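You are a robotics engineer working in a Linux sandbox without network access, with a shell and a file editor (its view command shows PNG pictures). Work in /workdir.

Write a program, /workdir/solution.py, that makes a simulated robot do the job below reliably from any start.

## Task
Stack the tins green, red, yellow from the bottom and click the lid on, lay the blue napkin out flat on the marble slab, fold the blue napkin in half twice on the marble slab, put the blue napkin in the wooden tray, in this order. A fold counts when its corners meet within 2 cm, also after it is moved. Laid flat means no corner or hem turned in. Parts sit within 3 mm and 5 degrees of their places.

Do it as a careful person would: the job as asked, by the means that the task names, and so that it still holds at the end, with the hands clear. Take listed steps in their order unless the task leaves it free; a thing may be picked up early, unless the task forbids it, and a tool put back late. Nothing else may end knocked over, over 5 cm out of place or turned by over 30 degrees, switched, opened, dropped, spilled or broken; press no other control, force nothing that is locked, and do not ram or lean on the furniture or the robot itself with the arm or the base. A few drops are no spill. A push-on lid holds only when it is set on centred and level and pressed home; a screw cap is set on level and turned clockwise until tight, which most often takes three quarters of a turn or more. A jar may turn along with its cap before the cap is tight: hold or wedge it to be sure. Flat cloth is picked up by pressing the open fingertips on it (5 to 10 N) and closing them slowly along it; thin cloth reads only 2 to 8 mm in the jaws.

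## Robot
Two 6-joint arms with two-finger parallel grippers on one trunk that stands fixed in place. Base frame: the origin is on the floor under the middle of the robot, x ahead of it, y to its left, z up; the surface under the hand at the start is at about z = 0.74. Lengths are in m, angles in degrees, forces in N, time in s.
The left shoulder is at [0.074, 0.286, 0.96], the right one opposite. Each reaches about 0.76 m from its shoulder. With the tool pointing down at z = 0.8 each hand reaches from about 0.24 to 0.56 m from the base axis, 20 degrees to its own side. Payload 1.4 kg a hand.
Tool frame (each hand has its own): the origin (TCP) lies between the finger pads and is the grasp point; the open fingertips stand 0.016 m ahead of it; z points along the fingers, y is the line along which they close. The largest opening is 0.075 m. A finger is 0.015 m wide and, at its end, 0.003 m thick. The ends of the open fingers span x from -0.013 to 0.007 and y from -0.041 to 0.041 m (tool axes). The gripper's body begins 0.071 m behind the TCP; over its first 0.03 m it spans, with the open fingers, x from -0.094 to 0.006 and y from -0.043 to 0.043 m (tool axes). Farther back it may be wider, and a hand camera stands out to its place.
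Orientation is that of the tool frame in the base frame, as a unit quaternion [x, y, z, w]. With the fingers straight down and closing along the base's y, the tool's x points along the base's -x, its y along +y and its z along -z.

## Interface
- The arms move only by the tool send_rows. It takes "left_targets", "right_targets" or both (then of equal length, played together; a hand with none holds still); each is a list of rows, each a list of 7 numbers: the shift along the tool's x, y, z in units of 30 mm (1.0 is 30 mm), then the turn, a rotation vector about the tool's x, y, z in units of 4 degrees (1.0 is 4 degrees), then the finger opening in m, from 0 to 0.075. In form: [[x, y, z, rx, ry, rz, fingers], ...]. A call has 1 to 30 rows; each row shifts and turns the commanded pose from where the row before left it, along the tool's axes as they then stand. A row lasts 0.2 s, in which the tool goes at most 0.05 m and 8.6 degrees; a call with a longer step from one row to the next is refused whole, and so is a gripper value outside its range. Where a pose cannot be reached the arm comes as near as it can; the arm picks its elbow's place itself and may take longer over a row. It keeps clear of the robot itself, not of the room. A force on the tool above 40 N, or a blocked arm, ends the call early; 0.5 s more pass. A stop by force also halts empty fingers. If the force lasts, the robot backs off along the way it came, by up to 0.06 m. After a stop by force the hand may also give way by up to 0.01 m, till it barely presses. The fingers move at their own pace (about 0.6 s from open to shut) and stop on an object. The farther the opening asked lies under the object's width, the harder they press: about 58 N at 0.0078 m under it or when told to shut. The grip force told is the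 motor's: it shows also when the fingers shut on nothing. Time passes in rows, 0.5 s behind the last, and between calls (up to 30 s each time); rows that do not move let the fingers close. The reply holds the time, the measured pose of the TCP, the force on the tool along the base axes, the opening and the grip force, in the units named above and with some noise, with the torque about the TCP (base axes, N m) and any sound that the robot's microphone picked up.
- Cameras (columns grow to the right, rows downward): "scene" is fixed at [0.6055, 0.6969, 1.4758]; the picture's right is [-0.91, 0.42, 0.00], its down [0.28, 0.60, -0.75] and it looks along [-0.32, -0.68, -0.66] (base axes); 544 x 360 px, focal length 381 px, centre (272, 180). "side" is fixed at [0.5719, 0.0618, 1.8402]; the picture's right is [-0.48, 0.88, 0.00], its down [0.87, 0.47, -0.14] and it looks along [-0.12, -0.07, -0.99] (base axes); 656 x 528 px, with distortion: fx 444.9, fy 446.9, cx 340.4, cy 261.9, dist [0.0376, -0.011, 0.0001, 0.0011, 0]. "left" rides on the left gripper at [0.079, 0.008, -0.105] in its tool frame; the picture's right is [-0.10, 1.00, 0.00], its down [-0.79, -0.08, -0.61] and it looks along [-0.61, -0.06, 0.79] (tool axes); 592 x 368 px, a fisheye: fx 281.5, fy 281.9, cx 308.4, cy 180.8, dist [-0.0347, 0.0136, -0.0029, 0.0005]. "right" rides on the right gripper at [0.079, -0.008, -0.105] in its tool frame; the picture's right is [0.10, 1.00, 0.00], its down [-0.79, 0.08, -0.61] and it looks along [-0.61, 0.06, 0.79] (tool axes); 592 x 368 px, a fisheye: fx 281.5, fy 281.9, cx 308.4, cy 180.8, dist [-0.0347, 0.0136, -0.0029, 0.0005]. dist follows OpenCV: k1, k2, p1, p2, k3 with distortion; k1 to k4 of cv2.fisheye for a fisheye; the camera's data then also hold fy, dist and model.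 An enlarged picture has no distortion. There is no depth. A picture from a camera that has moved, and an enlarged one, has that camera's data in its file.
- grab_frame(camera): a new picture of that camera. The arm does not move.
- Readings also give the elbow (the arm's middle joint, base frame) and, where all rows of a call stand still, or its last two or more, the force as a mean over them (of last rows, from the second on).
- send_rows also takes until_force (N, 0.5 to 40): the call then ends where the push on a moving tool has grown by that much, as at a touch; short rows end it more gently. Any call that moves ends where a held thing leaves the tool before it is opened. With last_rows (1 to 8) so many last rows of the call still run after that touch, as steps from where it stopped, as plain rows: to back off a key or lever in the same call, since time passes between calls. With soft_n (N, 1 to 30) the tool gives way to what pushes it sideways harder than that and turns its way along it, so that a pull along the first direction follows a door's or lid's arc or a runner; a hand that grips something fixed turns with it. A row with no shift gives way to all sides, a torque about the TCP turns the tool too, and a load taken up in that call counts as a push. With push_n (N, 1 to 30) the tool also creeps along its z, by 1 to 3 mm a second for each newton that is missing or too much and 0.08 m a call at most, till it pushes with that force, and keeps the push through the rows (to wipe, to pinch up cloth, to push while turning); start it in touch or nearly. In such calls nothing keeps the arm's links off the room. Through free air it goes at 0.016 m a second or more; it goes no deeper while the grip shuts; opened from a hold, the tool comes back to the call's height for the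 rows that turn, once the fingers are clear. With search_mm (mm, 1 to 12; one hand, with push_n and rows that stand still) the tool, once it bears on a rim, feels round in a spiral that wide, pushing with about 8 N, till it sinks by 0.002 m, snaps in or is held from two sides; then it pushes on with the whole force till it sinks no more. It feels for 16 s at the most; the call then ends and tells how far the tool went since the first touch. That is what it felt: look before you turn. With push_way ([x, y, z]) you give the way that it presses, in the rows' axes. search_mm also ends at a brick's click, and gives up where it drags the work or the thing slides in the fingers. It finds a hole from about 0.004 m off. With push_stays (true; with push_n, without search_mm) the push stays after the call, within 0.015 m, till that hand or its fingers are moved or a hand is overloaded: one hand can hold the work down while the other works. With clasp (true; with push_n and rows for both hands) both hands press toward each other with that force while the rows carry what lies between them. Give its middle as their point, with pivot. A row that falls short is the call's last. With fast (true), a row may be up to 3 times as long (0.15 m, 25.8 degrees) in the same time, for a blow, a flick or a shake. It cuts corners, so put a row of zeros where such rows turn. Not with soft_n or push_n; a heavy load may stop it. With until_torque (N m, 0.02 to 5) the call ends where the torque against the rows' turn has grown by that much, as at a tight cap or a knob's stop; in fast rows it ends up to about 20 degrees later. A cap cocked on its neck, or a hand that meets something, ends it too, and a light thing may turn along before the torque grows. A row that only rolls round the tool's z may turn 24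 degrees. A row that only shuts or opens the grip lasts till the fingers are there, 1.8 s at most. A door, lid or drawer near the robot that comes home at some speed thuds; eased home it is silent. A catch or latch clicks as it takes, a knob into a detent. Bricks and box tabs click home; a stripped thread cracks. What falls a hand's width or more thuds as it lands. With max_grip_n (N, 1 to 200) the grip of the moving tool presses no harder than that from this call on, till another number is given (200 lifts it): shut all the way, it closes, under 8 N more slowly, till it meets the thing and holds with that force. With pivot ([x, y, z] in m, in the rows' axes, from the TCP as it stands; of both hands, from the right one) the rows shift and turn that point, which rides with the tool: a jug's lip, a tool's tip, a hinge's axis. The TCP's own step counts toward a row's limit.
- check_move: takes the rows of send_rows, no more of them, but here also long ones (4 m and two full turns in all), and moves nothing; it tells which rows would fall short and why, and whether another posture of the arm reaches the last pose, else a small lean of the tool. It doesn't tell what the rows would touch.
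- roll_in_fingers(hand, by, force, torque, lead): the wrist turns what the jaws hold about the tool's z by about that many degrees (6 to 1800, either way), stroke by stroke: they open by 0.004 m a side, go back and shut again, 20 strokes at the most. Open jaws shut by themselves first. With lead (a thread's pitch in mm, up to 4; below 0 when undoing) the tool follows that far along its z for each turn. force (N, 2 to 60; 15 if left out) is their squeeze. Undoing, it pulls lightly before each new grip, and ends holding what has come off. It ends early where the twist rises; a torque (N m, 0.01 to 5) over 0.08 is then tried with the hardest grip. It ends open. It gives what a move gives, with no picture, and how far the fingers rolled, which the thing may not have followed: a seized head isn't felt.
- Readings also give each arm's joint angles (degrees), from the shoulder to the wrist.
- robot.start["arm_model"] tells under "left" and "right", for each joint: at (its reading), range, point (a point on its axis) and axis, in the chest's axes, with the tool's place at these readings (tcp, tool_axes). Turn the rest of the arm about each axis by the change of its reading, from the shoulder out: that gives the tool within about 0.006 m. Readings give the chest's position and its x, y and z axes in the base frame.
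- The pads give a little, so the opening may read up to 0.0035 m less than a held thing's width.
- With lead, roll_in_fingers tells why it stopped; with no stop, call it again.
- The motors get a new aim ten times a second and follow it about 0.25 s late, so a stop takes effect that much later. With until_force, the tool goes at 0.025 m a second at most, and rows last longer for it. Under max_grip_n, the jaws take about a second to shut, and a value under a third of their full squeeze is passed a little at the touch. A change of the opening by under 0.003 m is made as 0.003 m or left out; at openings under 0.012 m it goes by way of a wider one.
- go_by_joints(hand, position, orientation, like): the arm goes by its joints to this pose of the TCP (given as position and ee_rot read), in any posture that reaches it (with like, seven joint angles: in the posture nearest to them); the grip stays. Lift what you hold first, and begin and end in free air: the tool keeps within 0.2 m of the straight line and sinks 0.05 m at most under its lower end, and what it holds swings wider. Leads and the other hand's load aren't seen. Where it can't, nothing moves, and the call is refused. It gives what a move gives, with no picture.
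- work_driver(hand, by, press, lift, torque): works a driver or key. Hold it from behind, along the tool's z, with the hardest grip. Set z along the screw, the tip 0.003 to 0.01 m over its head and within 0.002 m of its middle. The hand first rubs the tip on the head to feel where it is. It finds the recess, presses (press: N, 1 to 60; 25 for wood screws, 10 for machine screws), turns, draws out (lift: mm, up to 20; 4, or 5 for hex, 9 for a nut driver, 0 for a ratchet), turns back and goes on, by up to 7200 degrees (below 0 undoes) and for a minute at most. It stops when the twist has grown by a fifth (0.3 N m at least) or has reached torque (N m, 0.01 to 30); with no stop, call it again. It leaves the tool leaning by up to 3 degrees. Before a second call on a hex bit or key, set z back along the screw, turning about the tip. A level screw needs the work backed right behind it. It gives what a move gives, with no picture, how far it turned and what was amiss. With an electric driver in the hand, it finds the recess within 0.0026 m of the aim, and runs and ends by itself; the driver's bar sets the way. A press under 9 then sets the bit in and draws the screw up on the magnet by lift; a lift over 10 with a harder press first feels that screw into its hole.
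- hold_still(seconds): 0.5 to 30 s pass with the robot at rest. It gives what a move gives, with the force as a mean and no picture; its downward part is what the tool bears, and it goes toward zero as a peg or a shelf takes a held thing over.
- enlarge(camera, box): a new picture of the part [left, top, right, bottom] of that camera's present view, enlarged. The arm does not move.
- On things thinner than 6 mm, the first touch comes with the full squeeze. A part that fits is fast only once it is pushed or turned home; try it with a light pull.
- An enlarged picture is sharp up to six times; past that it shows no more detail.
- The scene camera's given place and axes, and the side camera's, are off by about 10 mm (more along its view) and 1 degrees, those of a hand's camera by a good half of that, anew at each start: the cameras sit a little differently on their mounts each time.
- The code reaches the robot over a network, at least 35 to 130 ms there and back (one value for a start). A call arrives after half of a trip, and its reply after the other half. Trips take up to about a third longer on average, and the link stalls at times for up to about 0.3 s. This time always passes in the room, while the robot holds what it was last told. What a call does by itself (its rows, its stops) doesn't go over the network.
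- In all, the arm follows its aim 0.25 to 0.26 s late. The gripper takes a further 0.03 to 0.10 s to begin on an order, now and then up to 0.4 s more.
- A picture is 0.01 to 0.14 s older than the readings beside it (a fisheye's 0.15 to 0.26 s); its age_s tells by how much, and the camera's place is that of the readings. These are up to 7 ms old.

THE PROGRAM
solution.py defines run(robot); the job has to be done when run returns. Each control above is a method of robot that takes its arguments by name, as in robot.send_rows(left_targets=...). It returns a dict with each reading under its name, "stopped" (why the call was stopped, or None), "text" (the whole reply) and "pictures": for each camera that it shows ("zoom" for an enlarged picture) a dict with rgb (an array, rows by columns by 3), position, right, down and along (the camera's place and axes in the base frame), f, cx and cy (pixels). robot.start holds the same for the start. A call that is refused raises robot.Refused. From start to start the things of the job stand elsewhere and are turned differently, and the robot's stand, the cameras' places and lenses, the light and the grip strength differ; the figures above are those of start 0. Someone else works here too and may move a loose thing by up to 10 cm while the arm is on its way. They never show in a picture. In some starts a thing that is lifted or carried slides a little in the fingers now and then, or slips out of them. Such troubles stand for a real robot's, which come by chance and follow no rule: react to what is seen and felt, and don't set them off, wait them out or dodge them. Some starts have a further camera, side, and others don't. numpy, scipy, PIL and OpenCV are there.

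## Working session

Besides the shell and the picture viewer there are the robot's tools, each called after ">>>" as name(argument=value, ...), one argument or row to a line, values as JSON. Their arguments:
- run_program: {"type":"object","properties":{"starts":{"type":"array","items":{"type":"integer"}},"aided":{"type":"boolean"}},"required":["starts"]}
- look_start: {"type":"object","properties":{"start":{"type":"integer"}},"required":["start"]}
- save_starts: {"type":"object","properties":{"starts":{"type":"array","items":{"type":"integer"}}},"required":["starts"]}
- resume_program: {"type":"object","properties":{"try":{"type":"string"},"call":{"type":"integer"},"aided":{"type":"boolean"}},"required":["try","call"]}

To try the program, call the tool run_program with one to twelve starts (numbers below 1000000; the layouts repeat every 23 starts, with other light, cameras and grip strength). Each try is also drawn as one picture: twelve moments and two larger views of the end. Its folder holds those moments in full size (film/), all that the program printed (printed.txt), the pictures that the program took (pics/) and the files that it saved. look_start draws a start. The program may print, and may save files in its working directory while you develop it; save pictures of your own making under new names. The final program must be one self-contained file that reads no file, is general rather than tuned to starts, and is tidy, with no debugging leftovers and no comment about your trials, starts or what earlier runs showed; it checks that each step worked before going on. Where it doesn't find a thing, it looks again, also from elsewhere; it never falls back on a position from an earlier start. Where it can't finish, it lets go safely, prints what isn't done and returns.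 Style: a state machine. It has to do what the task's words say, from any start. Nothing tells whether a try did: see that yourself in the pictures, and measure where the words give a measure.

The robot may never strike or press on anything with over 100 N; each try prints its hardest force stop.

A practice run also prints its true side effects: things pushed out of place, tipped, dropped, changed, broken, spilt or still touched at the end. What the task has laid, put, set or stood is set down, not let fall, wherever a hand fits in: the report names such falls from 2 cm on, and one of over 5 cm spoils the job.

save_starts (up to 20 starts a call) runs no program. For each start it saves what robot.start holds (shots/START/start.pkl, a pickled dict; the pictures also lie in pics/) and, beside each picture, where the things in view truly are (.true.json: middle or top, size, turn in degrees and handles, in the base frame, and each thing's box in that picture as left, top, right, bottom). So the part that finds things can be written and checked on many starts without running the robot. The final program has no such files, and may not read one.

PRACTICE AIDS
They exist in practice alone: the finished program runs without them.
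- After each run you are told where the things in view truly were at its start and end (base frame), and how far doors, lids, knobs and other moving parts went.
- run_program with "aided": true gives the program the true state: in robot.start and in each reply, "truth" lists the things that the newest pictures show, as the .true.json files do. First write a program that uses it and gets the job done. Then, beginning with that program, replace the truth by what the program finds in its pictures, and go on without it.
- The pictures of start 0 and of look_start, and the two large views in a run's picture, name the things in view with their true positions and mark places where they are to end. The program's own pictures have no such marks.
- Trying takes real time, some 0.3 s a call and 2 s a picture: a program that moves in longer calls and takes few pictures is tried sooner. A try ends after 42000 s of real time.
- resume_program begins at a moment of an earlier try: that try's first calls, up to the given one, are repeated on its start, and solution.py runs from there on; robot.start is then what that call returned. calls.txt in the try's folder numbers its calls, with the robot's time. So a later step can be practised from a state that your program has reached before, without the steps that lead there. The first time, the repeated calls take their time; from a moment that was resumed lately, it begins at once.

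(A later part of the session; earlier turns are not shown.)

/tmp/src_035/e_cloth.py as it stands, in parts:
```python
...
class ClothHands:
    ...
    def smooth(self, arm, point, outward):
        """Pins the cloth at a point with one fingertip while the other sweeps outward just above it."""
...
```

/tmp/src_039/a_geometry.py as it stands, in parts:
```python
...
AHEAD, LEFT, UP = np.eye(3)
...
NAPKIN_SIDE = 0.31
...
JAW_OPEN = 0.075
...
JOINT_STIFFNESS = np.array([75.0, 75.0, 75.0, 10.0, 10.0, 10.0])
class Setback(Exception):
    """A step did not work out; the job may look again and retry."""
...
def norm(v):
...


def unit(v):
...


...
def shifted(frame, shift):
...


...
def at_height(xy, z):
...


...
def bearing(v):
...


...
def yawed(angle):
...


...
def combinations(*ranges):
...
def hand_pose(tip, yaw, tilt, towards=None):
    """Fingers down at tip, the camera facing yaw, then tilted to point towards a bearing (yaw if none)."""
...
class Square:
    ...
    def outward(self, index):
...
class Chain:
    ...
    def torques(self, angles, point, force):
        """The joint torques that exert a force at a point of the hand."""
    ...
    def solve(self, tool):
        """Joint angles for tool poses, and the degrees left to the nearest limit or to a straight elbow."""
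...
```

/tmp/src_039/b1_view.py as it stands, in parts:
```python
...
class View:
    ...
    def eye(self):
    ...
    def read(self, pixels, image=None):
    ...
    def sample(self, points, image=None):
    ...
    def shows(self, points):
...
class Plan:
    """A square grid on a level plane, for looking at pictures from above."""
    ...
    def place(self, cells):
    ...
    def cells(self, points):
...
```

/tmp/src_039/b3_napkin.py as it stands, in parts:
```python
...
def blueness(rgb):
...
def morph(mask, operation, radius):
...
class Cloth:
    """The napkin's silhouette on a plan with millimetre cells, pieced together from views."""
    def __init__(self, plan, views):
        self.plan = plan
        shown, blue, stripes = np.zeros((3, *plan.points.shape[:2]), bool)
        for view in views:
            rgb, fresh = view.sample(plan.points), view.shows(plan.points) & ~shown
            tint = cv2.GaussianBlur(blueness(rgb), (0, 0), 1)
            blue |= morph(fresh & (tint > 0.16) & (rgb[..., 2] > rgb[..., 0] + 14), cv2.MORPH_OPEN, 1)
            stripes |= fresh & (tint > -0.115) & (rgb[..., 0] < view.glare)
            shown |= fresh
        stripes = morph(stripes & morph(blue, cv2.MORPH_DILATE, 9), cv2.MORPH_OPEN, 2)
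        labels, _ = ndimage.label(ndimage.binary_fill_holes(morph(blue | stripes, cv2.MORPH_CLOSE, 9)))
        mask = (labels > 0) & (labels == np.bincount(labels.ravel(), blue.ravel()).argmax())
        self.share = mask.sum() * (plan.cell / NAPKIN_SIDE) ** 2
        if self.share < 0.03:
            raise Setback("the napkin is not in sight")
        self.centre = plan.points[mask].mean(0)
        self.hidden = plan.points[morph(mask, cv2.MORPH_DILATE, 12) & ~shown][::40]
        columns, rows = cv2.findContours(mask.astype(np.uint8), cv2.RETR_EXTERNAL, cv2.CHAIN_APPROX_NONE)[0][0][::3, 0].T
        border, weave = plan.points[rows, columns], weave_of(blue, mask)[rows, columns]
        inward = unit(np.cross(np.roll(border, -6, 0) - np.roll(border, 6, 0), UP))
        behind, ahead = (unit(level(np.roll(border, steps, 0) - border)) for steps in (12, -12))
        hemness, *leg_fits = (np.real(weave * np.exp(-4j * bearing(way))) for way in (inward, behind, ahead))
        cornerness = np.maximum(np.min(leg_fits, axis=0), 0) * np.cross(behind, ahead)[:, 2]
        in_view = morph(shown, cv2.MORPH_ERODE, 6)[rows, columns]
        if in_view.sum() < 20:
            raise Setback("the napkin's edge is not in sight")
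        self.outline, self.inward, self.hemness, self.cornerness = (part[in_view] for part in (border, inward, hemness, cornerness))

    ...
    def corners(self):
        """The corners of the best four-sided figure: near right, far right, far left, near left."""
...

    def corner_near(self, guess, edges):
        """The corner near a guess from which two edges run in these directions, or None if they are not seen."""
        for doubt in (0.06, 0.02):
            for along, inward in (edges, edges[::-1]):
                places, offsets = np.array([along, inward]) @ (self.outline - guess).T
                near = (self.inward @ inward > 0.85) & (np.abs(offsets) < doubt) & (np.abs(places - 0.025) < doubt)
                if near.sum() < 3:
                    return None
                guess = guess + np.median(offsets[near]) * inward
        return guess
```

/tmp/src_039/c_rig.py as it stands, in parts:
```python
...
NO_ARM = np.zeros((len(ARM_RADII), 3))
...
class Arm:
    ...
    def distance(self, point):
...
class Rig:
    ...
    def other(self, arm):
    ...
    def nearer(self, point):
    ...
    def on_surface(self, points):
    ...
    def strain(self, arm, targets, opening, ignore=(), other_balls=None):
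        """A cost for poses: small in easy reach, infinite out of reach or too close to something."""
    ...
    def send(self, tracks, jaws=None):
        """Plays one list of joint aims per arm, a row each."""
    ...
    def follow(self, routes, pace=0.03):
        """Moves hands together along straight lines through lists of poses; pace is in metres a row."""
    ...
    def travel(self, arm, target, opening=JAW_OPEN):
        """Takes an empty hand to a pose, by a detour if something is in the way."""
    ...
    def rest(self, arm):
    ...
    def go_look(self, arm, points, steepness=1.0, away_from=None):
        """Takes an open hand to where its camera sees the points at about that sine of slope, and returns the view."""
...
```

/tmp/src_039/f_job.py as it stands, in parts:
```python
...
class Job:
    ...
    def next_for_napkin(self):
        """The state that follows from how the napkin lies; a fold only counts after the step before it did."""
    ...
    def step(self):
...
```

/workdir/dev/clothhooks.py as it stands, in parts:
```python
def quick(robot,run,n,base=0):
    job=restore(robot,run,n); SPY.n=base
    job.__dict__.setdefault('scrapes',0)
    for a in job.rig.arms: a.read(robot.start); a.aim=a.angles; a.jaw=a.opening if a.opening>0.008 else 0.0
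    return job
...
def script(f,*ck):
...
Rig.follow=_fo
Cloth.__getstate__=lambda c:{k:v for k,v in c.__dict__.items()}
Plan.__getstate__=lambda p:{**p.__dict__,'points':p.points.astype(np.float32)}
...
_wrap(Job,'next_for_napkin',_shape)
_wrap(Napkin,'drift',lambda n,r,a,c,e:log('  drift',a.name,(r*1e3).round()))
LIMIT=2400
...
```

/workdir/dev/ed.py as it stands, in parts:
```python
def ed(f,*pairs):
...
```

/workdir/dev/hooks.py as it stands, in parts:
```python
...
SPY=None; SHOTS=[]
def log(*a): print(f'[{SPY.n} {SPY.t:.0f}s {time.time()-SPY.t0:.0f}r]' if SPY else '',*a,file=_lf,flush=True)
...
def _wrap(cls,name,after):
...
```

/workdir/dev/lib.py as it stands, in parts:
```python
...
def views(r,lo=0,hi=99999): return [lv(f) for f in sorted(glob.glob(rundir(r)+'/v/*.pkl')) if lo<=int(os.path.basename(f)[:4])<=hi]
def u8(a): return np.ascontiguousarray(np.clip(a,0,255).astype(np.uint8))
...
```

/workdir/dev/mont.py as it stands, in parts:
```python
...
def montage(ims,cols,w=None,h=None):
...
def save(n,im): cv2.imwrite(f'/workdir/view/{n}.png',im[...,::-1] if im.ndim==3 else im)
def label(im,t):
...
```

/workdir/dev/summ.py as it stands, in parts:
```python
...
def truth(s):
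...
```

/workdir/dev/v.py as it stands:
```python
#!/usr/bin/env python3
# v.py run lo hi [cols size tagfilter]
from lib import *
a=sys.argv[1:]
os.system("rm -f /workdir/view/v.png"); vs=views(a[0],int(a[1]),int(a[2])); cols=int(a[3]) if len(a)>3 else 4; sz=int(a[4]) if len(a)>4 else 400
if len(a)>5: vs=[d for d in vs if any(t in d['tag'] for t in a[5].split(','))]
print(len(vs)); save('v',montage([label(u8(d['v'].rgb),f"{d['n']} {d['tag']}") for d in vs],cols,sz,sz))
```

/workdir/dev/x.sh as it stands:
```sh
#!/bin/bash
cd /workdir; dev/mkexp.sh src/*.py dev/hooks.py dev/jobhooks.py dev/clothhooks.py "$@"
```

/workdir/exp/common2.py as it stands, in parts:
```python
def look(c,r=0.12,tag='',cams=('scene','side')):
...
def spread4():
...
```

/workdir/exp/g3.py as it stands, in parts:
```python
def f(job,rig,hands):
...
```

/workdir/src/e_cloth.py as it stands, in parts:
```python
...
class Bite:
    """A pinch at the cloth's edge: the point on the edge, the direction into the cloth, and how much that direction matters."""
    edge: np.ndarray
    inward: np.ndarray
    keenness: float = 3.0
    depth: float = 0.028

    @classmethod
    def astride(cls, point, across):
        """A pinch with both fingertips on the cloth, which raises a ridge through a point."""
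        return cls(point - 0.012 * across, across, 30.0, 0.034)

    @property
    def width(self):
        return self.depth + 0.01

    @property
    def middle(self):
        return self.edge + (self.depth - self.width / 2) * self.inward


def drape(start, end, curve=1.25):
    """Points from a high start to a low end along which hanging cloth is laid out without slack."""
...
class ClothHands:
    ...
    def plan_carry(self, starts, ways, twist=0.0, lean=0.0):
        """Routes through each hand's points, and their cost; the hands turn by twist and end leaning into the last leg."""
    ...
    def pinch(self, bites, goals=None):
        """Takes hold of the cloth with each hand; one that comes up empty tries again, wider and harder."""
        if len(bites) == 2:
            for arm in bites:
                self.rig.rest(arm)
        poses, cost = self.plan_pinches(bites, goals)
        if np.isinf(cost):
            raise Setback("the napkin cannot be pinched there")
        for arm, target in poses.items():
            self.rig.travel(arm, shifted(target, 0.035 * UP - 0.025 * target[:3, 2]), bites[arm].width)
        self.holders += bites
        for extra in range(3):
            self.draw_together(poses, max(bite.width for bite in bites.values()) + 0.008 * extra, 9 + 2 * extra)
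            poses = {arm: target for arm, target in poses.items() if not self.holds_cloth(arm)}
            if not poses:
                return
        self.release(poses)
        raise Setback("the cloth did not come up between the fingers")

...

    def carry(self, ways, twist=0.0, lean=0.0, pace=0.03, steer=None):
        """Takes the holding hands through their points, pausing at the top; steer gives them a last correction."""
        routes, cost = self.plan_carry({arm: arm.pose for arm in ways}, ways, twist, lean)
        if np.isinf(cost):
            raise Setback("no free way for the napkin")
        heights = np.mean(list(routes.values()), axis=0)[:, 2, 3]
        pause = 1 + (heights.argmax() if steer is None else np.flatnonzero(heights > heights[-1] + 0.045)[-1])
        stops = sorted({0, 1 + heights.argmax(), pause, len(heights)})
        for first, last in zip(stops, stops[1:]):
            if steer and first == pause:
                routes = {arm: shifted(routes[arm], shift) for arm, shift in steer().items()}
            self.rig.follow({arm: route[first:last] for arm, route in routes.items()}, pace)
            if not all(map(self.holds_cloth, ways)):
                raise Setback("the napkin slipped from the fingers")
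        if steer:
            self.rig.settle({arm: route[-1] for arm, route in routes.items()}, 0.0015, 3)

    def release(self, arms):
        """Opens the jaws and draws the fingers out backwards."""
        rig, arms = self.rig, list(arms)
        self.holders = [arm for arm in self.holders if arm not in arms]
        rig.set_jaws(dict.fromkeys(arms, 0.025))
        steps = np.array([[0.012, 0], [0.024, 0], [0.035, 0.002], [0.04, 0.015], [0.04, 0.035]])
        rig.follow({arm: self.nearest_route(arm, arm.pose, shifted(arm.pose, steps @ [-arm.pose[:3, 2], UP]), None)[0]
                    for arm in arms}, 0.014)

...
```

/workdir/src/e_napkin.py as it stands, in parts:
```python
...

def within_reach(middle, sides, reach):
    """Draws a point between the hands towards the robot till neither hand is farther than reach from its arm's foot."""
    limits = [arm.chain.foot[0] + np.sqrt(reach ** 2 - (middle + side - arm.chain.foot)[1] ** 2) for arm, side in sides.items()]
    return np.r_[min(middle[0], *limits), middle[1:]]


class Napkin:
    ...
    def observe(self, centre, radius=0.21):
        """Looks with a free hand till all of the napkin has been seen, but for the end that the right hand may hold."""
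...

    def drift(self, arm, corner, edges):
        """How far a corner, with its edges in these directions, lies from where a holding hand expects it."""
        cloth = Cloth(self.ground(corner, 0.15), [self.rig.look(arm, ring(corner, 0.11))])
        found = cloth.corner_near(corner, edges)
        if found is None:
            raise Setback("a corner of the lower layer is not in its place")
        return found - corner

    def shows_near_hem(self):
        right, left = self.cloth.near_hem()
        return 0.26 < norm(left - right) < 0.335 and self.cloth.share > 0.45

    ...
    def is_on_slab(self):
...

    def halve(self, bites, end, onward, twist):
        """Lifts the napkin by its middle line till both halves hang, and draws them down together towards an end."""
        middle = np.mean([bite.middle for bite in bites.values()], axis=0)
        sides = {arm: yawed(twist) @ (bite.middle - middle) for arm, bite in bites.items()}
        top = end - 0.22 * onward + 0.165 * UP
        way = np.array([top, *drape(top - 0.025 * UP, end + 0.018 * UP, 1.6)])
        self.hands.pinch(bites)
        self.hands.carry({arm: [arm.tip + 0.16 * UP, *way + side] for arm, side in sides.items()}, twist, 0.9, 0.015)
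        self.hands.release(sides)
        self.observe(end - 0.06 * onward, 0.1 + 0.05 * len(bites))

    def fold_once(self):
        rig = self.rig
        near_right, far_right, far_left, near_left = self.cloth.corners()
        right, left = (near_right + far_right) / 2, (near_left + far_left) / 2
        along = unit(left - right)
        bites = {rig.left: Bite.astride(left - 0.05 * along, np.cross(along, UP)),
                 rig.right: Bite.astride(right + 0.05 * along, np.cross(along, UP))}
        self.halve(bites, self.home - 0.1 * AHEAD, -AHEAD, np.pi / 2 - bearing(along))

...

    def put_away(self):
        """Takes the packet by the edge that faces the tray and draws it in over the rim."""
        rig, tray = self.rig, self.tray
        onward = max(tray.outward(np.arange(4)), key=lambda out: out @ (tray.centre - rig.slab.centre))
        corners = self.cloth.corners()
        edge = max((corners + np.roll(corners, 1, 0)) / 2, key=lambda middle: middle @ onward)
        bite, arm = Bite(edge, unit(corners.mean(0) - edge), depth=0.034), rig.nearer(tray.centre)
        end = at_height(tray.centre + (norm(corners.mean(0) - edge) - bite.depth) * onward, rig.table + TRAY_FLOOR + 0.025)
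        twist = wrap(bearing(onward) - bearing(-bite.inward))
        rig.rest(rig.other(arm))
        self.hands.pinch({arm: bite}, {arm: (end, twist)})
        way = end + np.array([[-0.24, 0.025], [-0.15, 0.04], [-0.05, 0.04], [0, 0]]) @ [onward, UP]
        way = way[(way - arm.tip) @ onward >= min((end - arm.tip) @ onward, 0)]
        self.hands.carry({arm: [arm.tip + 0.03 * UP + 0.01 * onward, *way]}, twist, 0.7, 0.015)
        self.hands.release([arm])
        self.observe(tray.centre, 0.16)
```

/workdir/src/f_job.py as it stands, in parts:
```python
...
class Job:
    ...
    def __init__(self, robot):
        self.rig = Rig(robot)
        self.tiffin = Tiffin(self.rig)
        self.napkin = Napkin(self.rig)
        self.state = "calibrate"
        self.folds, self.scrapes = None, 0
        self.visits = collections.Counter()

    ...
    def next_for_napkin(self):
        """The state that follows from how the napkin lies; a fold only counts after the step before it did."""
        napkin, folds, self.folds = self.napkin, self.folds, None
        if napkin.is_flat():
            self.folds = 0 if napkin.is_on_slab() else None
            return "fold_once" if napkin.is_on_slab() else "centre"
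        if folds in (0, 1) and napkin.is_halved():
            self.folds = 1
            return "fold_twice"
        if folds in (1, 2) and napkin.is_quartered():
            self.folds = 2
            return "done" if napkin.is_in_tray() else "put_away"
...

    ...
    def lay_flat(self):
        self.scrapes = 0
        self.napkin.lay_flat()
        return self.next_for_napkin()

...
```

View /workdir/view/v.png

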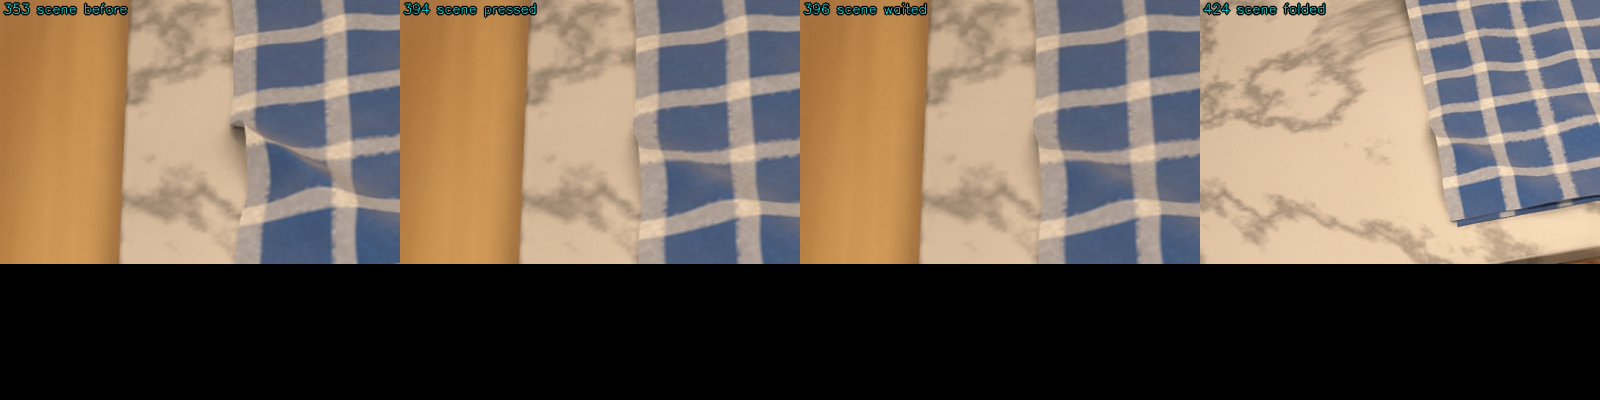

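```bash
cd /workdir && cat dev/lib.py | head -60; cat > dev/t_relief.py <<'EOF'
from lib import *
def relief(plan,views,mask):
    def tone(view,pts): 
        b=cv2.GaussianBlur(blueness(view.sample(pts)),(0,0),1.0); return b
    flat=[tone(v,plan.points) for v in views]
    seen=morph(mask,cv2.MORPH_DILATE,5)&views[0].shows(plan.points)&views[1].shows(plan.points)
    rng=[np.percentile(f[seen&mask],[10,80]) for f in flat]
    nrm=lambda im,r: np.clip((im-r[0])/(r[1]-r[0]),0,1).astype(np.float32)
    warp=cv2.findTransformECC(*(nrm(f,r) for f,r in zip(flat,rng)),np.eye(2,3,dtype=np.float32),cv2.MOTION_AFFINE,(3,30,1e-4),seen.astype(np.uint8),5)[1]
    print(warp.round(3).tolist())
    pts=[plan.points,plan.place(at_height(plan.cells(plan.points),1)@warp.T)]
    hs=np.arange(-0.002,0.0201,0.001); costs=[]
    for h in hs:
        a,b=(nrm(tone(v,p+h*UP),r) for v,p,r in zip(views,pts,rng))
        costs.append(cv2.GaussianBlur((a-b)**2*seen,(0,0),4)+abs(h)*2.0)
    return hs[np.argmin(costs,0)]*seen*mask,costs[2]-np.min(costs,0)
ims=[]
for run,a,b in [('040_start7',347,350),('046_start7',399,402),('044_start7',398,401)]:
    ds=[d for d in views(run,a,b) if d['tag'] in('left','right')]; vs=[d['v'] for d in ds]; c=ds[0]['slab']['centre']; print([v.eye-c for v in vs])
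    plan=Plan(c,0.2,0.001); cl=Cloth(plan,vs)
    mask=cv2.fillConvexPoly(np.zeros(plan.points.shape[:2],np.uint8),plan.cells(cl.corners()).round().astype(np.int32),1)>0
    H,g=relief(plan,vs,mask)
    ims+=[u8(v.sample(plan.points)) for v in vs]+[cv2.applyColorMap(u8(H*255/0.015),cv2.COLORMAP_JET)[...,::-1],cv2.applyColorMap(u8(g*255/0.2),cv2.COLORMAP_JET)[...,::-1]]
save('v',montage(ims,4,400,400))
EOF
cd dev; python3 t_relief.py
```

```text
import sys,glob,pickle,os
sys.path.insert(0,'/workdir/dev')
from mont import *
for _f in sorted(glob.glob('/workdir/src/*.py')): exec(compile(open(_f).read(),_f,'exec'))
np.set_printoptions(precision=4, suppress=True, linewidth=180)
def lv(f):
    d=pickle.load(open(f,'rb')); v=View.__new__(View); v.__dict__=d['view']; v.rgb=v.rgb.astype(np.float32); d['v']=v; v.__dict__.setdefault('glare',225)
    if 'slab' in d: d['slab']=Square(**d['slab'])
    return d
def rundir(r): return sorted(glob.glob(f'/workdir/runs/{r}')+glob.glob(f'/workdir/runs/{r}_*'))[0]
def views(r,lo=0,hi=99999): return [lv(f) for f in sorted(glob.glob(rundir(r)+'/v/*.pkl')) if lo<=int(os.path.basename(f)[:4])<=hi]
def u8(a): return np.ascontiguousarray(np.clip(a,0,255).astype(np.uint8))
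def ck(run,n=None):
    class U(pickle.Unpickler):
        def persistent_load(s,name): return globals()[name]
    fs=sorted(glob.glob(rundir(run)+'/ck/*.pkl'))
    return U(open(fs[-1] if n is None else f'{rundir(run)}/ck/{n:04d}.pkl','rb')).load()
import json
def things(s): 
    T={}
    for f in glob.glob(f'/workdir/shots/{s}/pics/*.true.json'): T.update({t['name']:t for t in json.load(open(f))['things']})
    return T
class FakeRobot:
    def __init__(s,n): s.start=load(n)
def fake(n):
    rig=Rig(FakeRobot(n)); T=things(n); rig.slab=Square(np.array(T['marble slab']['top']),0.0,SLAB_SIDE)
    g=np.array(T['green tiffin tin']['centre']); rig.posts['lid']=(at_height(g,0.871),0.045); rig.posts['knob']=(at_height(g,0.888),0.013)
    return rig,TTraceback (most recent call last):
  File "/workdir/dev/t_relief.py", line 19, in <module>
    ds=[d for d in views(run,a,b) if d['tag'] in('left','right')]; vs=[d['v'] for d in ds]; c=ds[0]['slab']['centre']; print([v.eye-c for v in vs])
                                                                                              ~~~~~~~~~~~~~^^^^^^^^^^
TypeError: 'Square' object is not subscriptable
```

View /workdir/view/v.png

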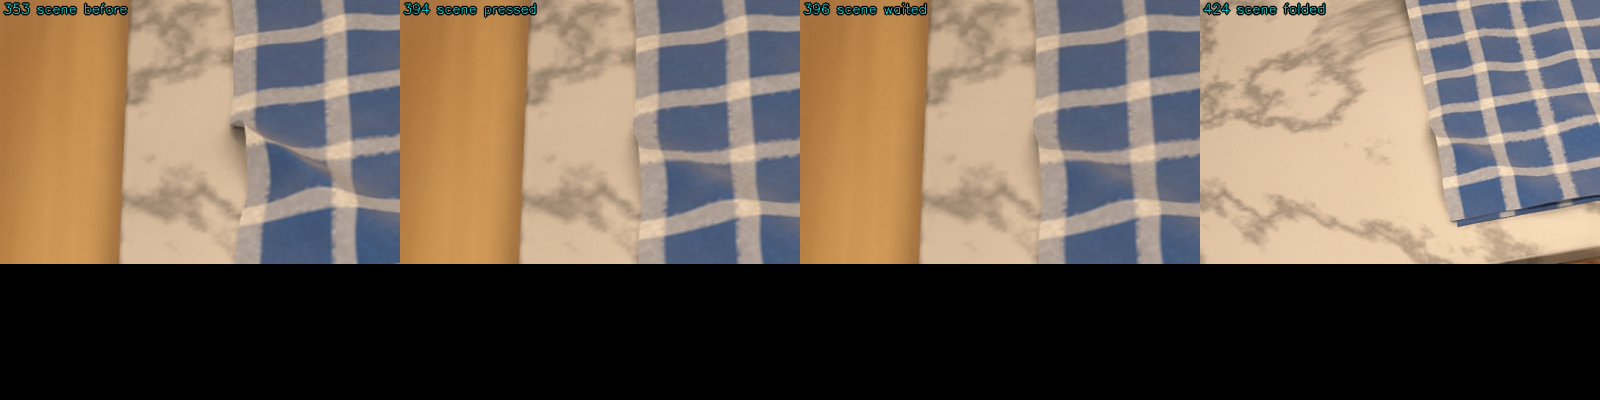

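```bash
cd /workdir/dev; sed -i "s/\['slab'\]\['centre'\]/['slab'].centre/" t_relief.py; rm ../view/v.png; python3 t_relief.py
```

```text
[array([-0.2209, -0.0117,  0.4635]), array([-0.0713, -0.0246,  0.4511])]
[[0.9990000128746033, -0.0020000000949949026, -0.30000001192092896], [0.0010000000474974513, 1.0, -0.20800000429153442]]
[array([-0.1407, -0.1234,  0.4842]), array([-0.1328, -0.2206,  0.3825])]
[[1.0019999742507935, -0.0020000000949949026, 0.2619999945163727], [0.0, 1.0, 0.5770000219345093]]
[array([-0.2729,  0.0532,  0.3857]), array([-0.1459, -0.0068,  0.4411])]
[[0.996999979019165, -0.003000000026077032, -0.3400000035762787], [0.0, 0.9980000257492065, 0.9169999957084656]]
```

View /workdir/view/v.png

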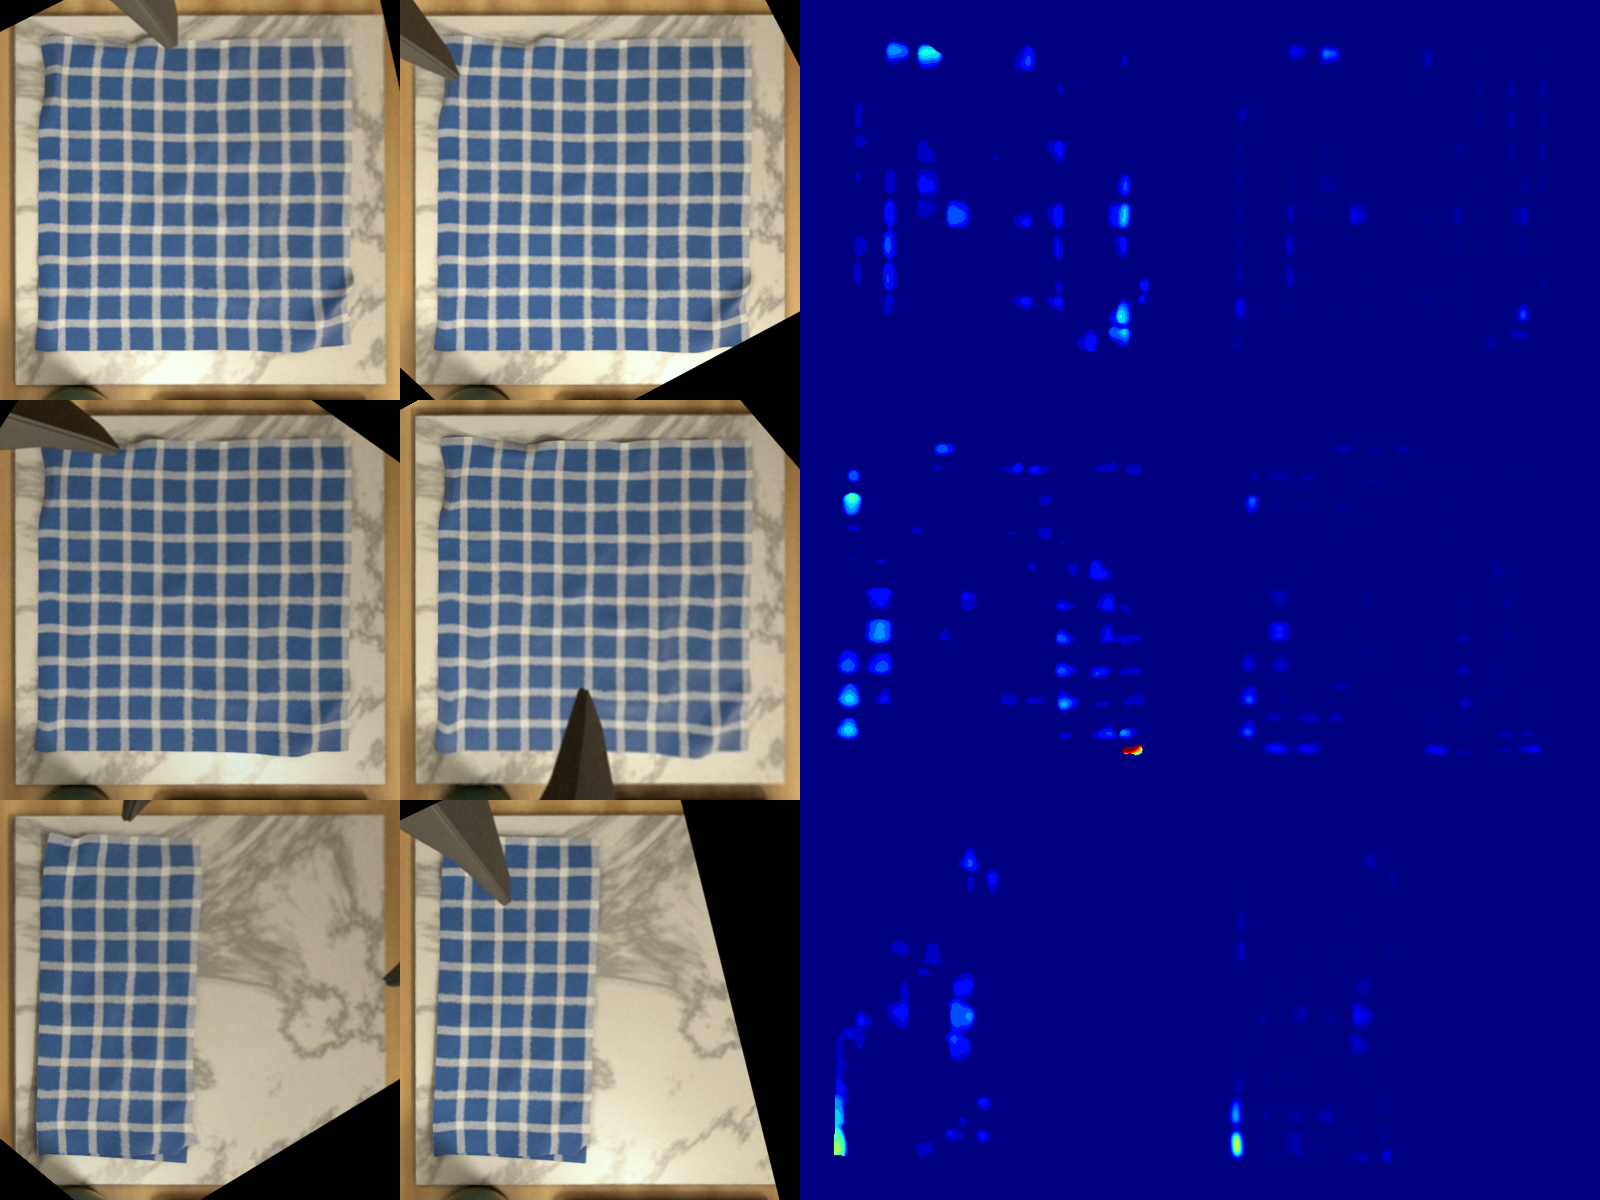

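```bash
cd /workdir && cp -r src /tmp/src_046 && cat dev/ed.py && cat > /tmp/e1.py <<'EOF'
import sys; sys.path.insert(0,'/workdir/dev')
from ed import ed
import re
s=open('/workdir/src/b3_napkin.py').read()
s=s[:s.index('    def corner_near')]+'''    def ridges(self, views):
        """The tops of the creases that stand up, highest first, from how the check shifts between views."""
        points, heights, misfits = self.plan.points, np.arange(-0.001, 0.02, 0.0015), []
        shown = np.array([view.shows(points) & view.shows(points + heights[-1] * UP) for view in views]) & morph(self.mask, cv2.MORPH_DILATE, 4)
        spans = [np.percentile(blueness(view.sample(points))[self.mask], [15, 80]) for view in views]
        for height in heights:
            tones = np.array([np.interp(cv2.GaussianBlur(blueness(view.sample(points + height * UP)), (0, 0), 1), span, [0, 1])
                              for view, span in zip(views, spans)]) * shown
            spread = ((tones - tones.sum(0) / np.maximum(shown.sum(0), 1)) ** 2 * shown).sum(0)
            misfits.append(cv2.GaussianBlur(spread, (0, 0), 4) + 2 * abs(height))
        relief = cv2.GaussianBlur(heights[np.argmin(misfits, axis=0)], (0, 0), 2) * morph(self.mask, cv2.MORPH_ERODE, 5)
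        tops = (relief > 0.0045) & (relief == ndimage.maximum_filter(relief, 31))
        labels, count = ndimage.label(tops)
        tops = [at_height(points[at], points[at][2] + relief[at]) for at in ndimage.maximum_position(relief, labels, range(1, count + 1))]
        return sorted(tops, key=lambda top: -top[2])
'''
s=s.replace("        self.plan = plan\n","        self.plan, self.views = plan, views\n").replace("        mask = (labels > 0) &","        self.mask = mask = (labels > 0) &")
open('/workdir/src/b3_napkin.py','w').write(s)

s=open('/workdir/src/e_cloth.py').read()
a=s.index('    @classmethod\n    def astride'); b=s.index('    @property\n    def width')
s=s[:a]+'''    @classmethod
    def astride(cls, point, across, width):
        """A pinch with both fingertips on the cloth, which raises a ridge through a point."""
        return cls(point - (width / 2 - 0.01) * across, across, 30.0, width - 0.01)

'''+s[b:]
a=s.index('    def carry('); b=s.index('    def release(')
s=s[:a]+'''    def carry(self, ways, twist=0.0, lean=0.0, pace=0.03):
        """Takes the holding hands through their points, pausing at the top."""
        routes, cost = self.plan_carry({arm: arm.pose for arm in ways}, ways, twist, lean)
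        if np.isinf(cost):
            raise Setback("no free way for the napkin")
        heights = np.mean(list(routes.values()), axis=0)[:, 2, 3]
        stops = sorted({0, 1 + heights.argmax(), len(heights)})
        for first, last in zip(stops, stops[1:]):
            self.rig.follow({arm: route[first:last] for arm, route in routes.items()}, pace)
            if not all(map(self.holds_cloth, ways)):
                raise Setback("the napkin slipped from the fingers")

'''+s[b:]
s=s.replace("max(bite.width for bite in bites.values()) + 0.008 * extra, 9 + 2 * extra)","min(width + 0.008 * extra, JAW_OPEN), 9 + 2 * extra)").replace("        self.holders += bites\n","        self.holders += bites\n        width = max(bite.width for bite in bites.values())\n")
s+='''
    def pat(self, spot):
        """Presses the shut fingertips on a spot, if a hand gets there."""
        rig = self.rig
        rolls, tilts = np.radians(combinations(np.arange(-90, 91, 15), np.arange(-30, 56, 5)))
        for arm in sorted(rig.arms, key=lambda arm: arm.distance(spot)):
            poses = hand_pose(spot, arm.outward(spot) + rolls, tilts)
            costs = sum(rig.strain(arm, shifted(poses, lift * UP), 0, other_balls=NO_ARM) for lift in (0, 0.035)) + tilts ** 2 + 0.1 * rolls ** 2
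            if np.isfinite(costs.min()):
                target = poses[costs.argmin()]
                rig.rest(rig.other(arm))
                rig.travel(arm, shifted(target, 0.035 * UP), 0.0)
                way = arm.solve(shifted(target, np.array([[0.035], [0.02], [0.011], [0.004]]) * UP))[0] + arm.aim - arm.angles
                push = arm.chain.torques(way[-1], spot, -7 * UP) / JOINT_STIFFNESS
                return rig.send({arm: [*way, *way[-1] + np.array([[0.4], [0.8], [1], [1], [0.5]]) * push, *way[::-1]]})
'''
open('/workdir/src/e_cloth.py','w').write(s)

s=open('/workdir/src/e_napkin.py').read()
s='\n\n'+s[s.index('def within_reach'):]
a=s.index('    def drift('); b=s.index('    def shows_near_hem'); s=s[:a]+s[b:]
a=s.index('    def halve('); b=s.index('    def put_away')
s=s[:a]+'''    def smooth(self):
        """Pats down the creases that would shorten a hem; tells whether there were any."""
        rig, views, outline = self.rig, list(self.cloth.views), self.rig.slab.outline(4)
        for arm in rig.arms:
            rig.rest(rig.other(arm))
            views.append(rig.go_look(arm, outline, 0.8, np.mean([view.eye for view in views], axis=0)))
        ridges = self.cloth.ridges(views)[:10]
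        for ridge in sorted(ridges, key=lambda ridge: (rig.nearer(ridge) is rig.left, bearing(ridge - self.cloth.centre))):
            self.hands.pat(rig.on_surface(ridge))
        if ridges:
            self.observe(rig.slab.centre, 0.23)
        return bool(ridges)

    def halve(self, bites, end, onward, twist):
        """Lifts the napkin by its middle line till both halves hang, and draws them down together towards an end."""
        middle = np.mean([bite.middle for bite in bites.values()], axis=0)
        sides = {arm: 1.03 * yawed(twist) @ (bite.middle - middle) for arm, bite in bites.items()}
        lift = ((NAPKIN_SIDE - max(bite.width for bite in bites.values())) / 2 + 0.025) * UP
        top = end - 0.21 * onward + lift
        way = np.array([top + 0.005 * UP, *drape(top - 0.02 * UP, end + 0.018 * UP, 1.6)])
        self.hands.pinch(bites)
        self.hands.carry({arm: [arm.tip + lift - 0.005 * UP, *way + side] for arm, side in sides.items()}, twist, 0.9, 0.015)
        self.hands.release(sides)
        self.observe(end - 0.05 * onward, 0.1 + 0.05 * len(bites))

    def fold_once(self):
        """Folds the napkin with both hands, the fold towards the robot."""
        rig = self.rig
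        near_right, far_right, far_left, near_left = self.cloth.corners()
        right, left = (near_right + far_right) / 2, (near_left + far_left) / 2
        along = unit(left - right)
        bites = {arm: Bite.astride(point, np.cross(along, UP), 0.044)
                 for arm, point in ((rig.left, left - 0.05 * along), (rig.right, right + 0.05 * along))}
        self.halve(bites, self.home - 0.1 * AHEAD, -AHEAD, np.pi / 2 - bearing(along))

    def fold_twice(self):
        """Folds the doubled napkin with one hand, the fold towards the tray; only a wide pinch takes up both layers."""
        rig = self.rig
        near_right, far_right, far_left, near_left = corners = self.cloth.corners()
        along, arm = unit(near_left + far_left - near_right - far_right), rig.nearer(corners.mean(0))
        onward = LEFT
        rig.rest(rig.other(arm))
        self.halve({arm: Bite.astride(corners.mean(0), along, 0.072)}, rig.slab.centre + 0.08 * onward, onward, np.pi / 2 - bearing(along))

'''+s[b:]
s=s.replace("(norm(corners.mean(0) - edge) - bite.depth) * onward","(norm(corners.mean(0) - edge) - bite.depth + 0.018) * onward")
open('/workdir/src/e_napkin.py','w').write(s)
ed('/workdir/src/f_job.py','''            return "fold_once" if napkin.is_on_slab() else "centre"''','''            return "centre" if not napkin.is_on_slab() else "smooth" if self.smoothings < 2 else "fold_once"''',
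'''self.folds, self.scrapes = None, 0''','''self.folds, self.scrapes, self.smoothings = None, 0, 0''',
'''        self.scrapes = 0
''','''        self.scrapes = self.smoothings = 0
''',
'''    def fold_once(self):''','''    def smooth(self):
        self.smoothings += 1
        return self.next_for_napkin() if self.napkin.smooth() else "fold_once"

    def fold_once(self):''')
ed('/workdir/dev/clothhooks.py',"_wrap(Napkin,'drift',lambda n,r,a,c,e:log('  drift',a.name,(r*1e3).round()))","_wrap(Cloth,'ridges',lambda c,r,v:log('  ridges',((np.array(r).reshape(-1,3)-c.centre)*1e3).round().astype(int).tolist(),'top',SPY.truth.get('blue napkin',{}).get('top_z')))",
"Cloth.__getstate__=lambda c:{k:v for k,v in c.__dict__.items()}","Cloth.__getstate__=lambda c:{**c.__dict__,'views':[]}",
"job.__dict__.setdefault('scrapes',0)","job.__dict__.setdefault('scrapes',0); job.__dict__.setdefault('smoothings',0)")
EOF
python3 /tmp/e1.py; cat > exp/g3.py <<'EOF'
def f(job,rig,hands):
    job.state='find_napkin'
    while job.state in ('find_napkin','smooth','centre','fold_once','fold_twice','put_away'):
        s=job.state; job.step()
        if s!='find_napkin': look(job.napkin.cloth.centre,0.2 if s=='smooth' else 0.14,s,('scene',)); spread4()
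script(f,'040_start7',350,350)
EOF
dev/x.sh exp/common2.py exp/g3.py
```

```text
def ed(f,*pairs):
    f='/workdir/'+f; s=open(f).read()
    for a,b in zip(pairs[::2],pairs[1::2]):
        assert s.count(a)==1,(s.count(a),a)
        s=s.replace(a,b)
    open(f,'w').write(s)
Traceback (most recent call last):
  File "/tmp/e1.py", line 116, in <module>
    ed('/workdir/src/f_job.py','''            return "fold_once" if napkin.is_on_slab() else "centre"''','''            return "centre" if not napkin.is_on_slab() else "smooth" if self.smoothings < 2 else "fold_once"''',
    ~~^^^^^^^^^^^^^^^^^^^^^^^^^^^^^^^^^^^^^^^^^^^^^^^^^^^^^^^^^^^^^^^^^^^^^^^^^^^^^^^^^^^^^^^^^^^^^^^^^^^^^^^^^^^^^^^^^^^^^^^^^^^^^^^^^^^^^^^^^^^^^^^^^^^^^^^^^^^^^^^^^^^^^^^^^^^^^^^^^^^^^^^^^^^^^^^^^^^^^^^^^^^^^^^^^^^^^^
    '''self.folds, self.scrapes = None, 0''','''self.folds, self.scrapes, self.smoothings = None, 0, 0''',
    ^^^^^^^^^^^^^^^^^^^^^^^^^^^^^^^^^^^^^^^^^^^^^^^^^^^^^^^^^^^^^^^^^^^^^^^^^^^^^^^^^^^^^^^^^^^^^^^^^^^^^^
    ...<6 lines>...
    
    
        def fold_once(self):''')
        ^^^^^^^^^^^^^^^^^^^^^^^^
  File "/workdir/dev/ed.py", line 2, in ed
    f='/workdir/'+f; s=open(f).read()
                       ~~~~^^^
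FileNotFoundError: [Errno 2] No such file or directory: '/workdir//workdir/src/f_job.py'
```

>>> resume_program(
  try="040_start7",
  call=350,
  aided=true,
)

```text
start 7: the program crashed; ended at 497 s after 0 calls; force stops 0; side effects: none; picture: runs/047_start7/film.png
truly, at the start (base frame, m): green tiffin tin middle [0.336, 0.523, 0.763], turned 39.0 degrees; red tiffin tin middle [0.386, 0.044, 0.763], turned -122.0 degrees; yellow tiffin tin middle [0.346, 0.654, 0.763], turned -77.0 degrees; tiffin lid middle [0.442, -0.085, 0.754], turned 172.0 degrees; blue napkin middle [0.638, 0.003, 0.763], its own corners [[0.634, 0.024, 0.741], [0.712, -0.054, 0.741], [0.673, 0.046, 0.741], [0.528, 0.056, 0.742]], 17% lying open; marble slab top [0.46, 0.29, 0.75], turned -90.0 degrees; lunch tray top [0.53, 0.602, 0.745], turned -90.0 degrees; wooden tray middle [0.53, 0.602, 0.751], turned -90.0 degrees
truly, at the end (base frame, m): green tiffin tin middle [0.336, 0.522, 0.763], turned 40.0 degrees; red tiffin tin middle [0.335, 0.523, 0.803], turned -49.0 degrees; yellow tiffin tin middle [0.335, 0.523, 0.843], turned -78.0 degrees; tiffin lid middle [0.335, 0.523, 0.874], turned -117.0 degrees; blue napkin middle [0.453, 0.285, 0.751], its own corners [[0.611, 0.129, 0.751], [0.301, 0.128, 0.751], [0.294, 0.439, 0.751], [0.609, 0.434, 0.751]], 96% lying open; marble slab top [0.46, 0.29, 0.75], turned -90.0 degrees; lunch tray top [0.53, 0.602, 0.745], turned -90.0 degrees
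Traceback (most recent call last):
  File "solution.py", line 2090, in <module>
    _wrap(Napkin,'drift',lambda n,r,a,c,e:log('  drift',a.name,(r*1e3).round()))
    ~~~~~^^^^^^^^^^^^^^^^^^^^^^^^^^^^^^^^^^^^^^^^^^^^^^^^^^^^^^^^^^^^^^^^^^^^^^^
  File "solution.py", line 1986, in _wrap
    f=getattr(cls,name)
AttributeError: type object 'Napkin' has no attribute 'drift'
```

```bash
cd /workdir; grep -v "seen\|STATE\|NAP  " runs/047_start7/log.txt | cut -c1-260 | tail -34; cd dev; python3 v.py 047_start7 326 620 5 320
```

```text
0Traceback (most recent call last):
  File "/workdir/dev/v.py", line 7, in <module>
    print(len(vs)); save('v',montage([label(u8(d['v'].rgb),f"{d['n']} {d['tag']}") for d in vs],cols,sz,sz))
                    ~~~~^^^^^^^^^^^^^^^^^^^^^^^^^^^^^^^^^^^^^^^^^^^^^^^^^^^^^^^^^^^^^^^^^^^^^^^^^^^^^^^^^^^^
  File "/workdir/dev/mont.py", line 13, in save
    def save(n,im): cv2.imwrite(f'/workdir/view/{n}.png',im[...,::-1] if im.ndim==3 else im)
                    ~~~~~~~~~~~^^^^^^^^^^^^^^^^^^^^^^^^^^^^^^^^^^^^^^^^^^^^^^^^^^^^^^^^^^^^^
cv2.error: OpenCV(4.12.0) /io/opencv/modules/imgcodecs/src/loadsave.cpp:1146: error: (-215:Assertion failed) !_img.empty() in function 'imwrite'
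```

View /workdir/view/v.png

```text
The path /workdir/view/v.png does not exist. Please provide a valid path.
```

```bash
cd /workdir && sed -i "s#f='/workdir/'+f;#f=f if f[0]=='/' else '/workdir/'+f;#" dev/ed.py && python3 - <<'EOF'
s=open('/tmp/e1.py').read()
exec("import sys; sys.path.insert(0,'/workdir/dev')\nfrom ed import ed\n"+s[s.index("ed('/workdir/src/f_job.py'"):])
EOF
dev/x.sh exp/common2.py exp/g3.py; python3 -c "import solution"
```

```text
(no output)
```

>>> resume_program(
  try="040_start7",
  call=350,
  aided=true,
)

```text
start 7: the program ran to its end; ended at 775 s after 132 calls; force stops 0; side effects: none; picture: runs/048_start7/film.png
truly, at the start (base frame, m): green tiffin tin middle [0.336, 0.523, 0.763], turned 39.0 degrees; red tiffin tin middle [0.386, 0.044, 0.763], turned -122.0 degrees; yellow tiffin tin middle [0.346, 0.654, 0.763], turned -77.0 degrees; tiffin lid middle [0.442, -0.085, 0.754], turned 172.0 degrees; blue napkin middle [0.638, 0.003, 0.763], its own corners [[0.634, 0.024, 0.741], [0.712, -0.054, 0.741], [0.673, 0.046, 0.741], [0.528, 0.056, 0.742]], 17% lying open; marble slab top [0.46, 0.29, 0.75], turned -90.0 degrees; lunch tray top [0.53, 0.602, 0.745], turned -90.0 degrees; wooden tray middle [0.53, 0.602, 0.751], turned -90.0 degrees
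truly, at the end (base frame, m): green tiffin tin middle [0.336, 0.522, 0.763], turned 40.0 degrees; red tiffin tin middle [0.335, 0.523, 0.803], turned -49.0 degrees; yellow tiffin tin middle [0.335, 0.523, 0.843], turned -78.0 degrees; tiffin lid middle [0.335, 0.523, 0.874], turned -117.0 degrees; blue napkin middle [0.547, 0.612, 0.749], its own corners [[0.645, 0.572, 0.762], [0.632, 0.552, 0.761], [0.632, 0.555, 0.761], [0.632, 0.567, 0.76]], 26% lying open; marble slab top [0.46, 0.29, 0.75], turned -90.0 degrees; lunch tray top [0.53, 0.602, 0.745], turned -90.0 degrees; wooden tray middle [0.53, 0.602, 0.751], turned -90.0 degrees
```

```bash
cd /workdir; grep -v "seen\|STATE\|NAP  " runs/048_start7/log.txt | cut -c1-260 | tail -34; cd dev; python3 v.py 048_start7 326 620 5 320
```

```text
11:49:40
[356 502s 5r]   SHAPE find_napkin -> smooth sides [311, 310, 314, 313] cg [1, 7, 6, 2] eg 5 true [310, 311, 315, 305] [443, 434] 0.96
[363 515s 15r]   ridges [[143, -136, 18], [143, 141, 14], [-141, -97, 9], [144, 103, 9], [-139, -130, 9], [-52, -148, 8], [-146, 131, 8], [-145, 100, 8], [69, 107, 8], [-114, 35, 6], [-145, 68, 6], [-111, 69, 6], [-113, 0, 5], [-112, 2, 5], [114, 2, 5], [40, -
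[390 579s 99r]   SHAPE smooth -> smooth sides [314, 313, 312, 313] cg [1, 7, 8, 1] eg 4 true [311, 312, 316, 305] [445, 435] 0.97
[392 579s 100r] NAP smooth [[611, 129, 751], [300, 127, 751], [292, 439, 751], [608, 434, 751]] open 0.97 top 0.76 jaws []
[392 579s 100r] SPREAD4 [311.0, 445.0, 305.0, 312.0, 435.0, 316.0]
[399 593s 111r]   ridges [[126, 123, 8], [127, 18, 7], [147, 92, 6], [35, -132, 6], [127, 48, 5], [130, -12, 5], [-36, 19, 5], [69, 99, 5], [-112, 35, 5], [64, 19, 5], [-141, -95, 5], [-140, -127, 5], [-96, -145, 5], [131, -130, 5], [-64, -143, 5], [-62, -11, 
[426 656s 217r]   SHAPE smooth -> fold_once sides [315, 313, 312, 312] cg [1, 7, 8, 1] eg 3 true [311, 312, 316, 305] [444, 436] 0.97
[427 656s 218r] NAP smooth [[611, 130, 751], [300, 127, 751], [292, 439, 751], [608, 435, 751]] open 0.97 top 0.758 jaws []
[427 656s 218r] SPREAD4 [311.0, 444.0, 305.0, 312.0, 436.0, 316.0]
[438 679s 275r]   drawn 0.044 9 [('left', 0.0017, [0.0, -1.0, 4.0]), ('right', 0.0017, [-0.0, 1.0, 4.0])]
[446 703s 366r]   SHAPE fold_once -> fold_twice sides [157, 318, 158, 319] cg [4, 7, 5, 2] eg 4 true [10, 306, 14, 305] [314, 297] 0.5
[447 703s 367r] NAP fold_once [[510, 135, 753], [504, 143, 755], [487, 448, 763], [498, 440, 758]] open 0.5 top 0.767 jaws []
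[447 703s 367r] SPREAD4 [10.0, 314.0, 305.0, 306.0, 297.0, 14.0]
[455 718s 429r]   drawn 0.072 9 [('left', 0.0026, [-3.0, 0.0, 5.0])]
[462 737s 496r]   SHAPE fold_twice -> put_away sides [154, 161, 158, 160] cg [3, 9, 6, 3] eg 4 true [10, 3, 26, 22] [7, 29] 0.25
[463 737s 497r] NAP fold_twice [[537, 243, 751], [528, 239, 752], [530, 241, 751], [540, 265, 754]] open 0.25 top 0.776 jaws []
[463 737s 497r] SPREAD4 [10.0, 7.0, 22.0, 3.0, 29.0, 26.0]
[474 759s 573r]   drawn 0.044000000000000004 9 [('left', 0.0026, [-3.0, -2.0, 4.0])]
[481 774s 630r]   SHAPE put_away -> fetch sides [180, 170, 155, 158] cg [2, 22, 3, 2] eg 8 true [24, 3, 12, 14] [21, 15] 0.26
[482 774s 631r] NAP put_away [[645, 572, 762], [632, 552, 761], [632, 555, 761], [632, 567, 760]] open 0.26 top 0.766 jaws []
[482 774s 631r] SPREAD4 [24.0, 21.0, 14.0, 3.0, 15.0, 12.0]
[482 774s 631r] END
19
```

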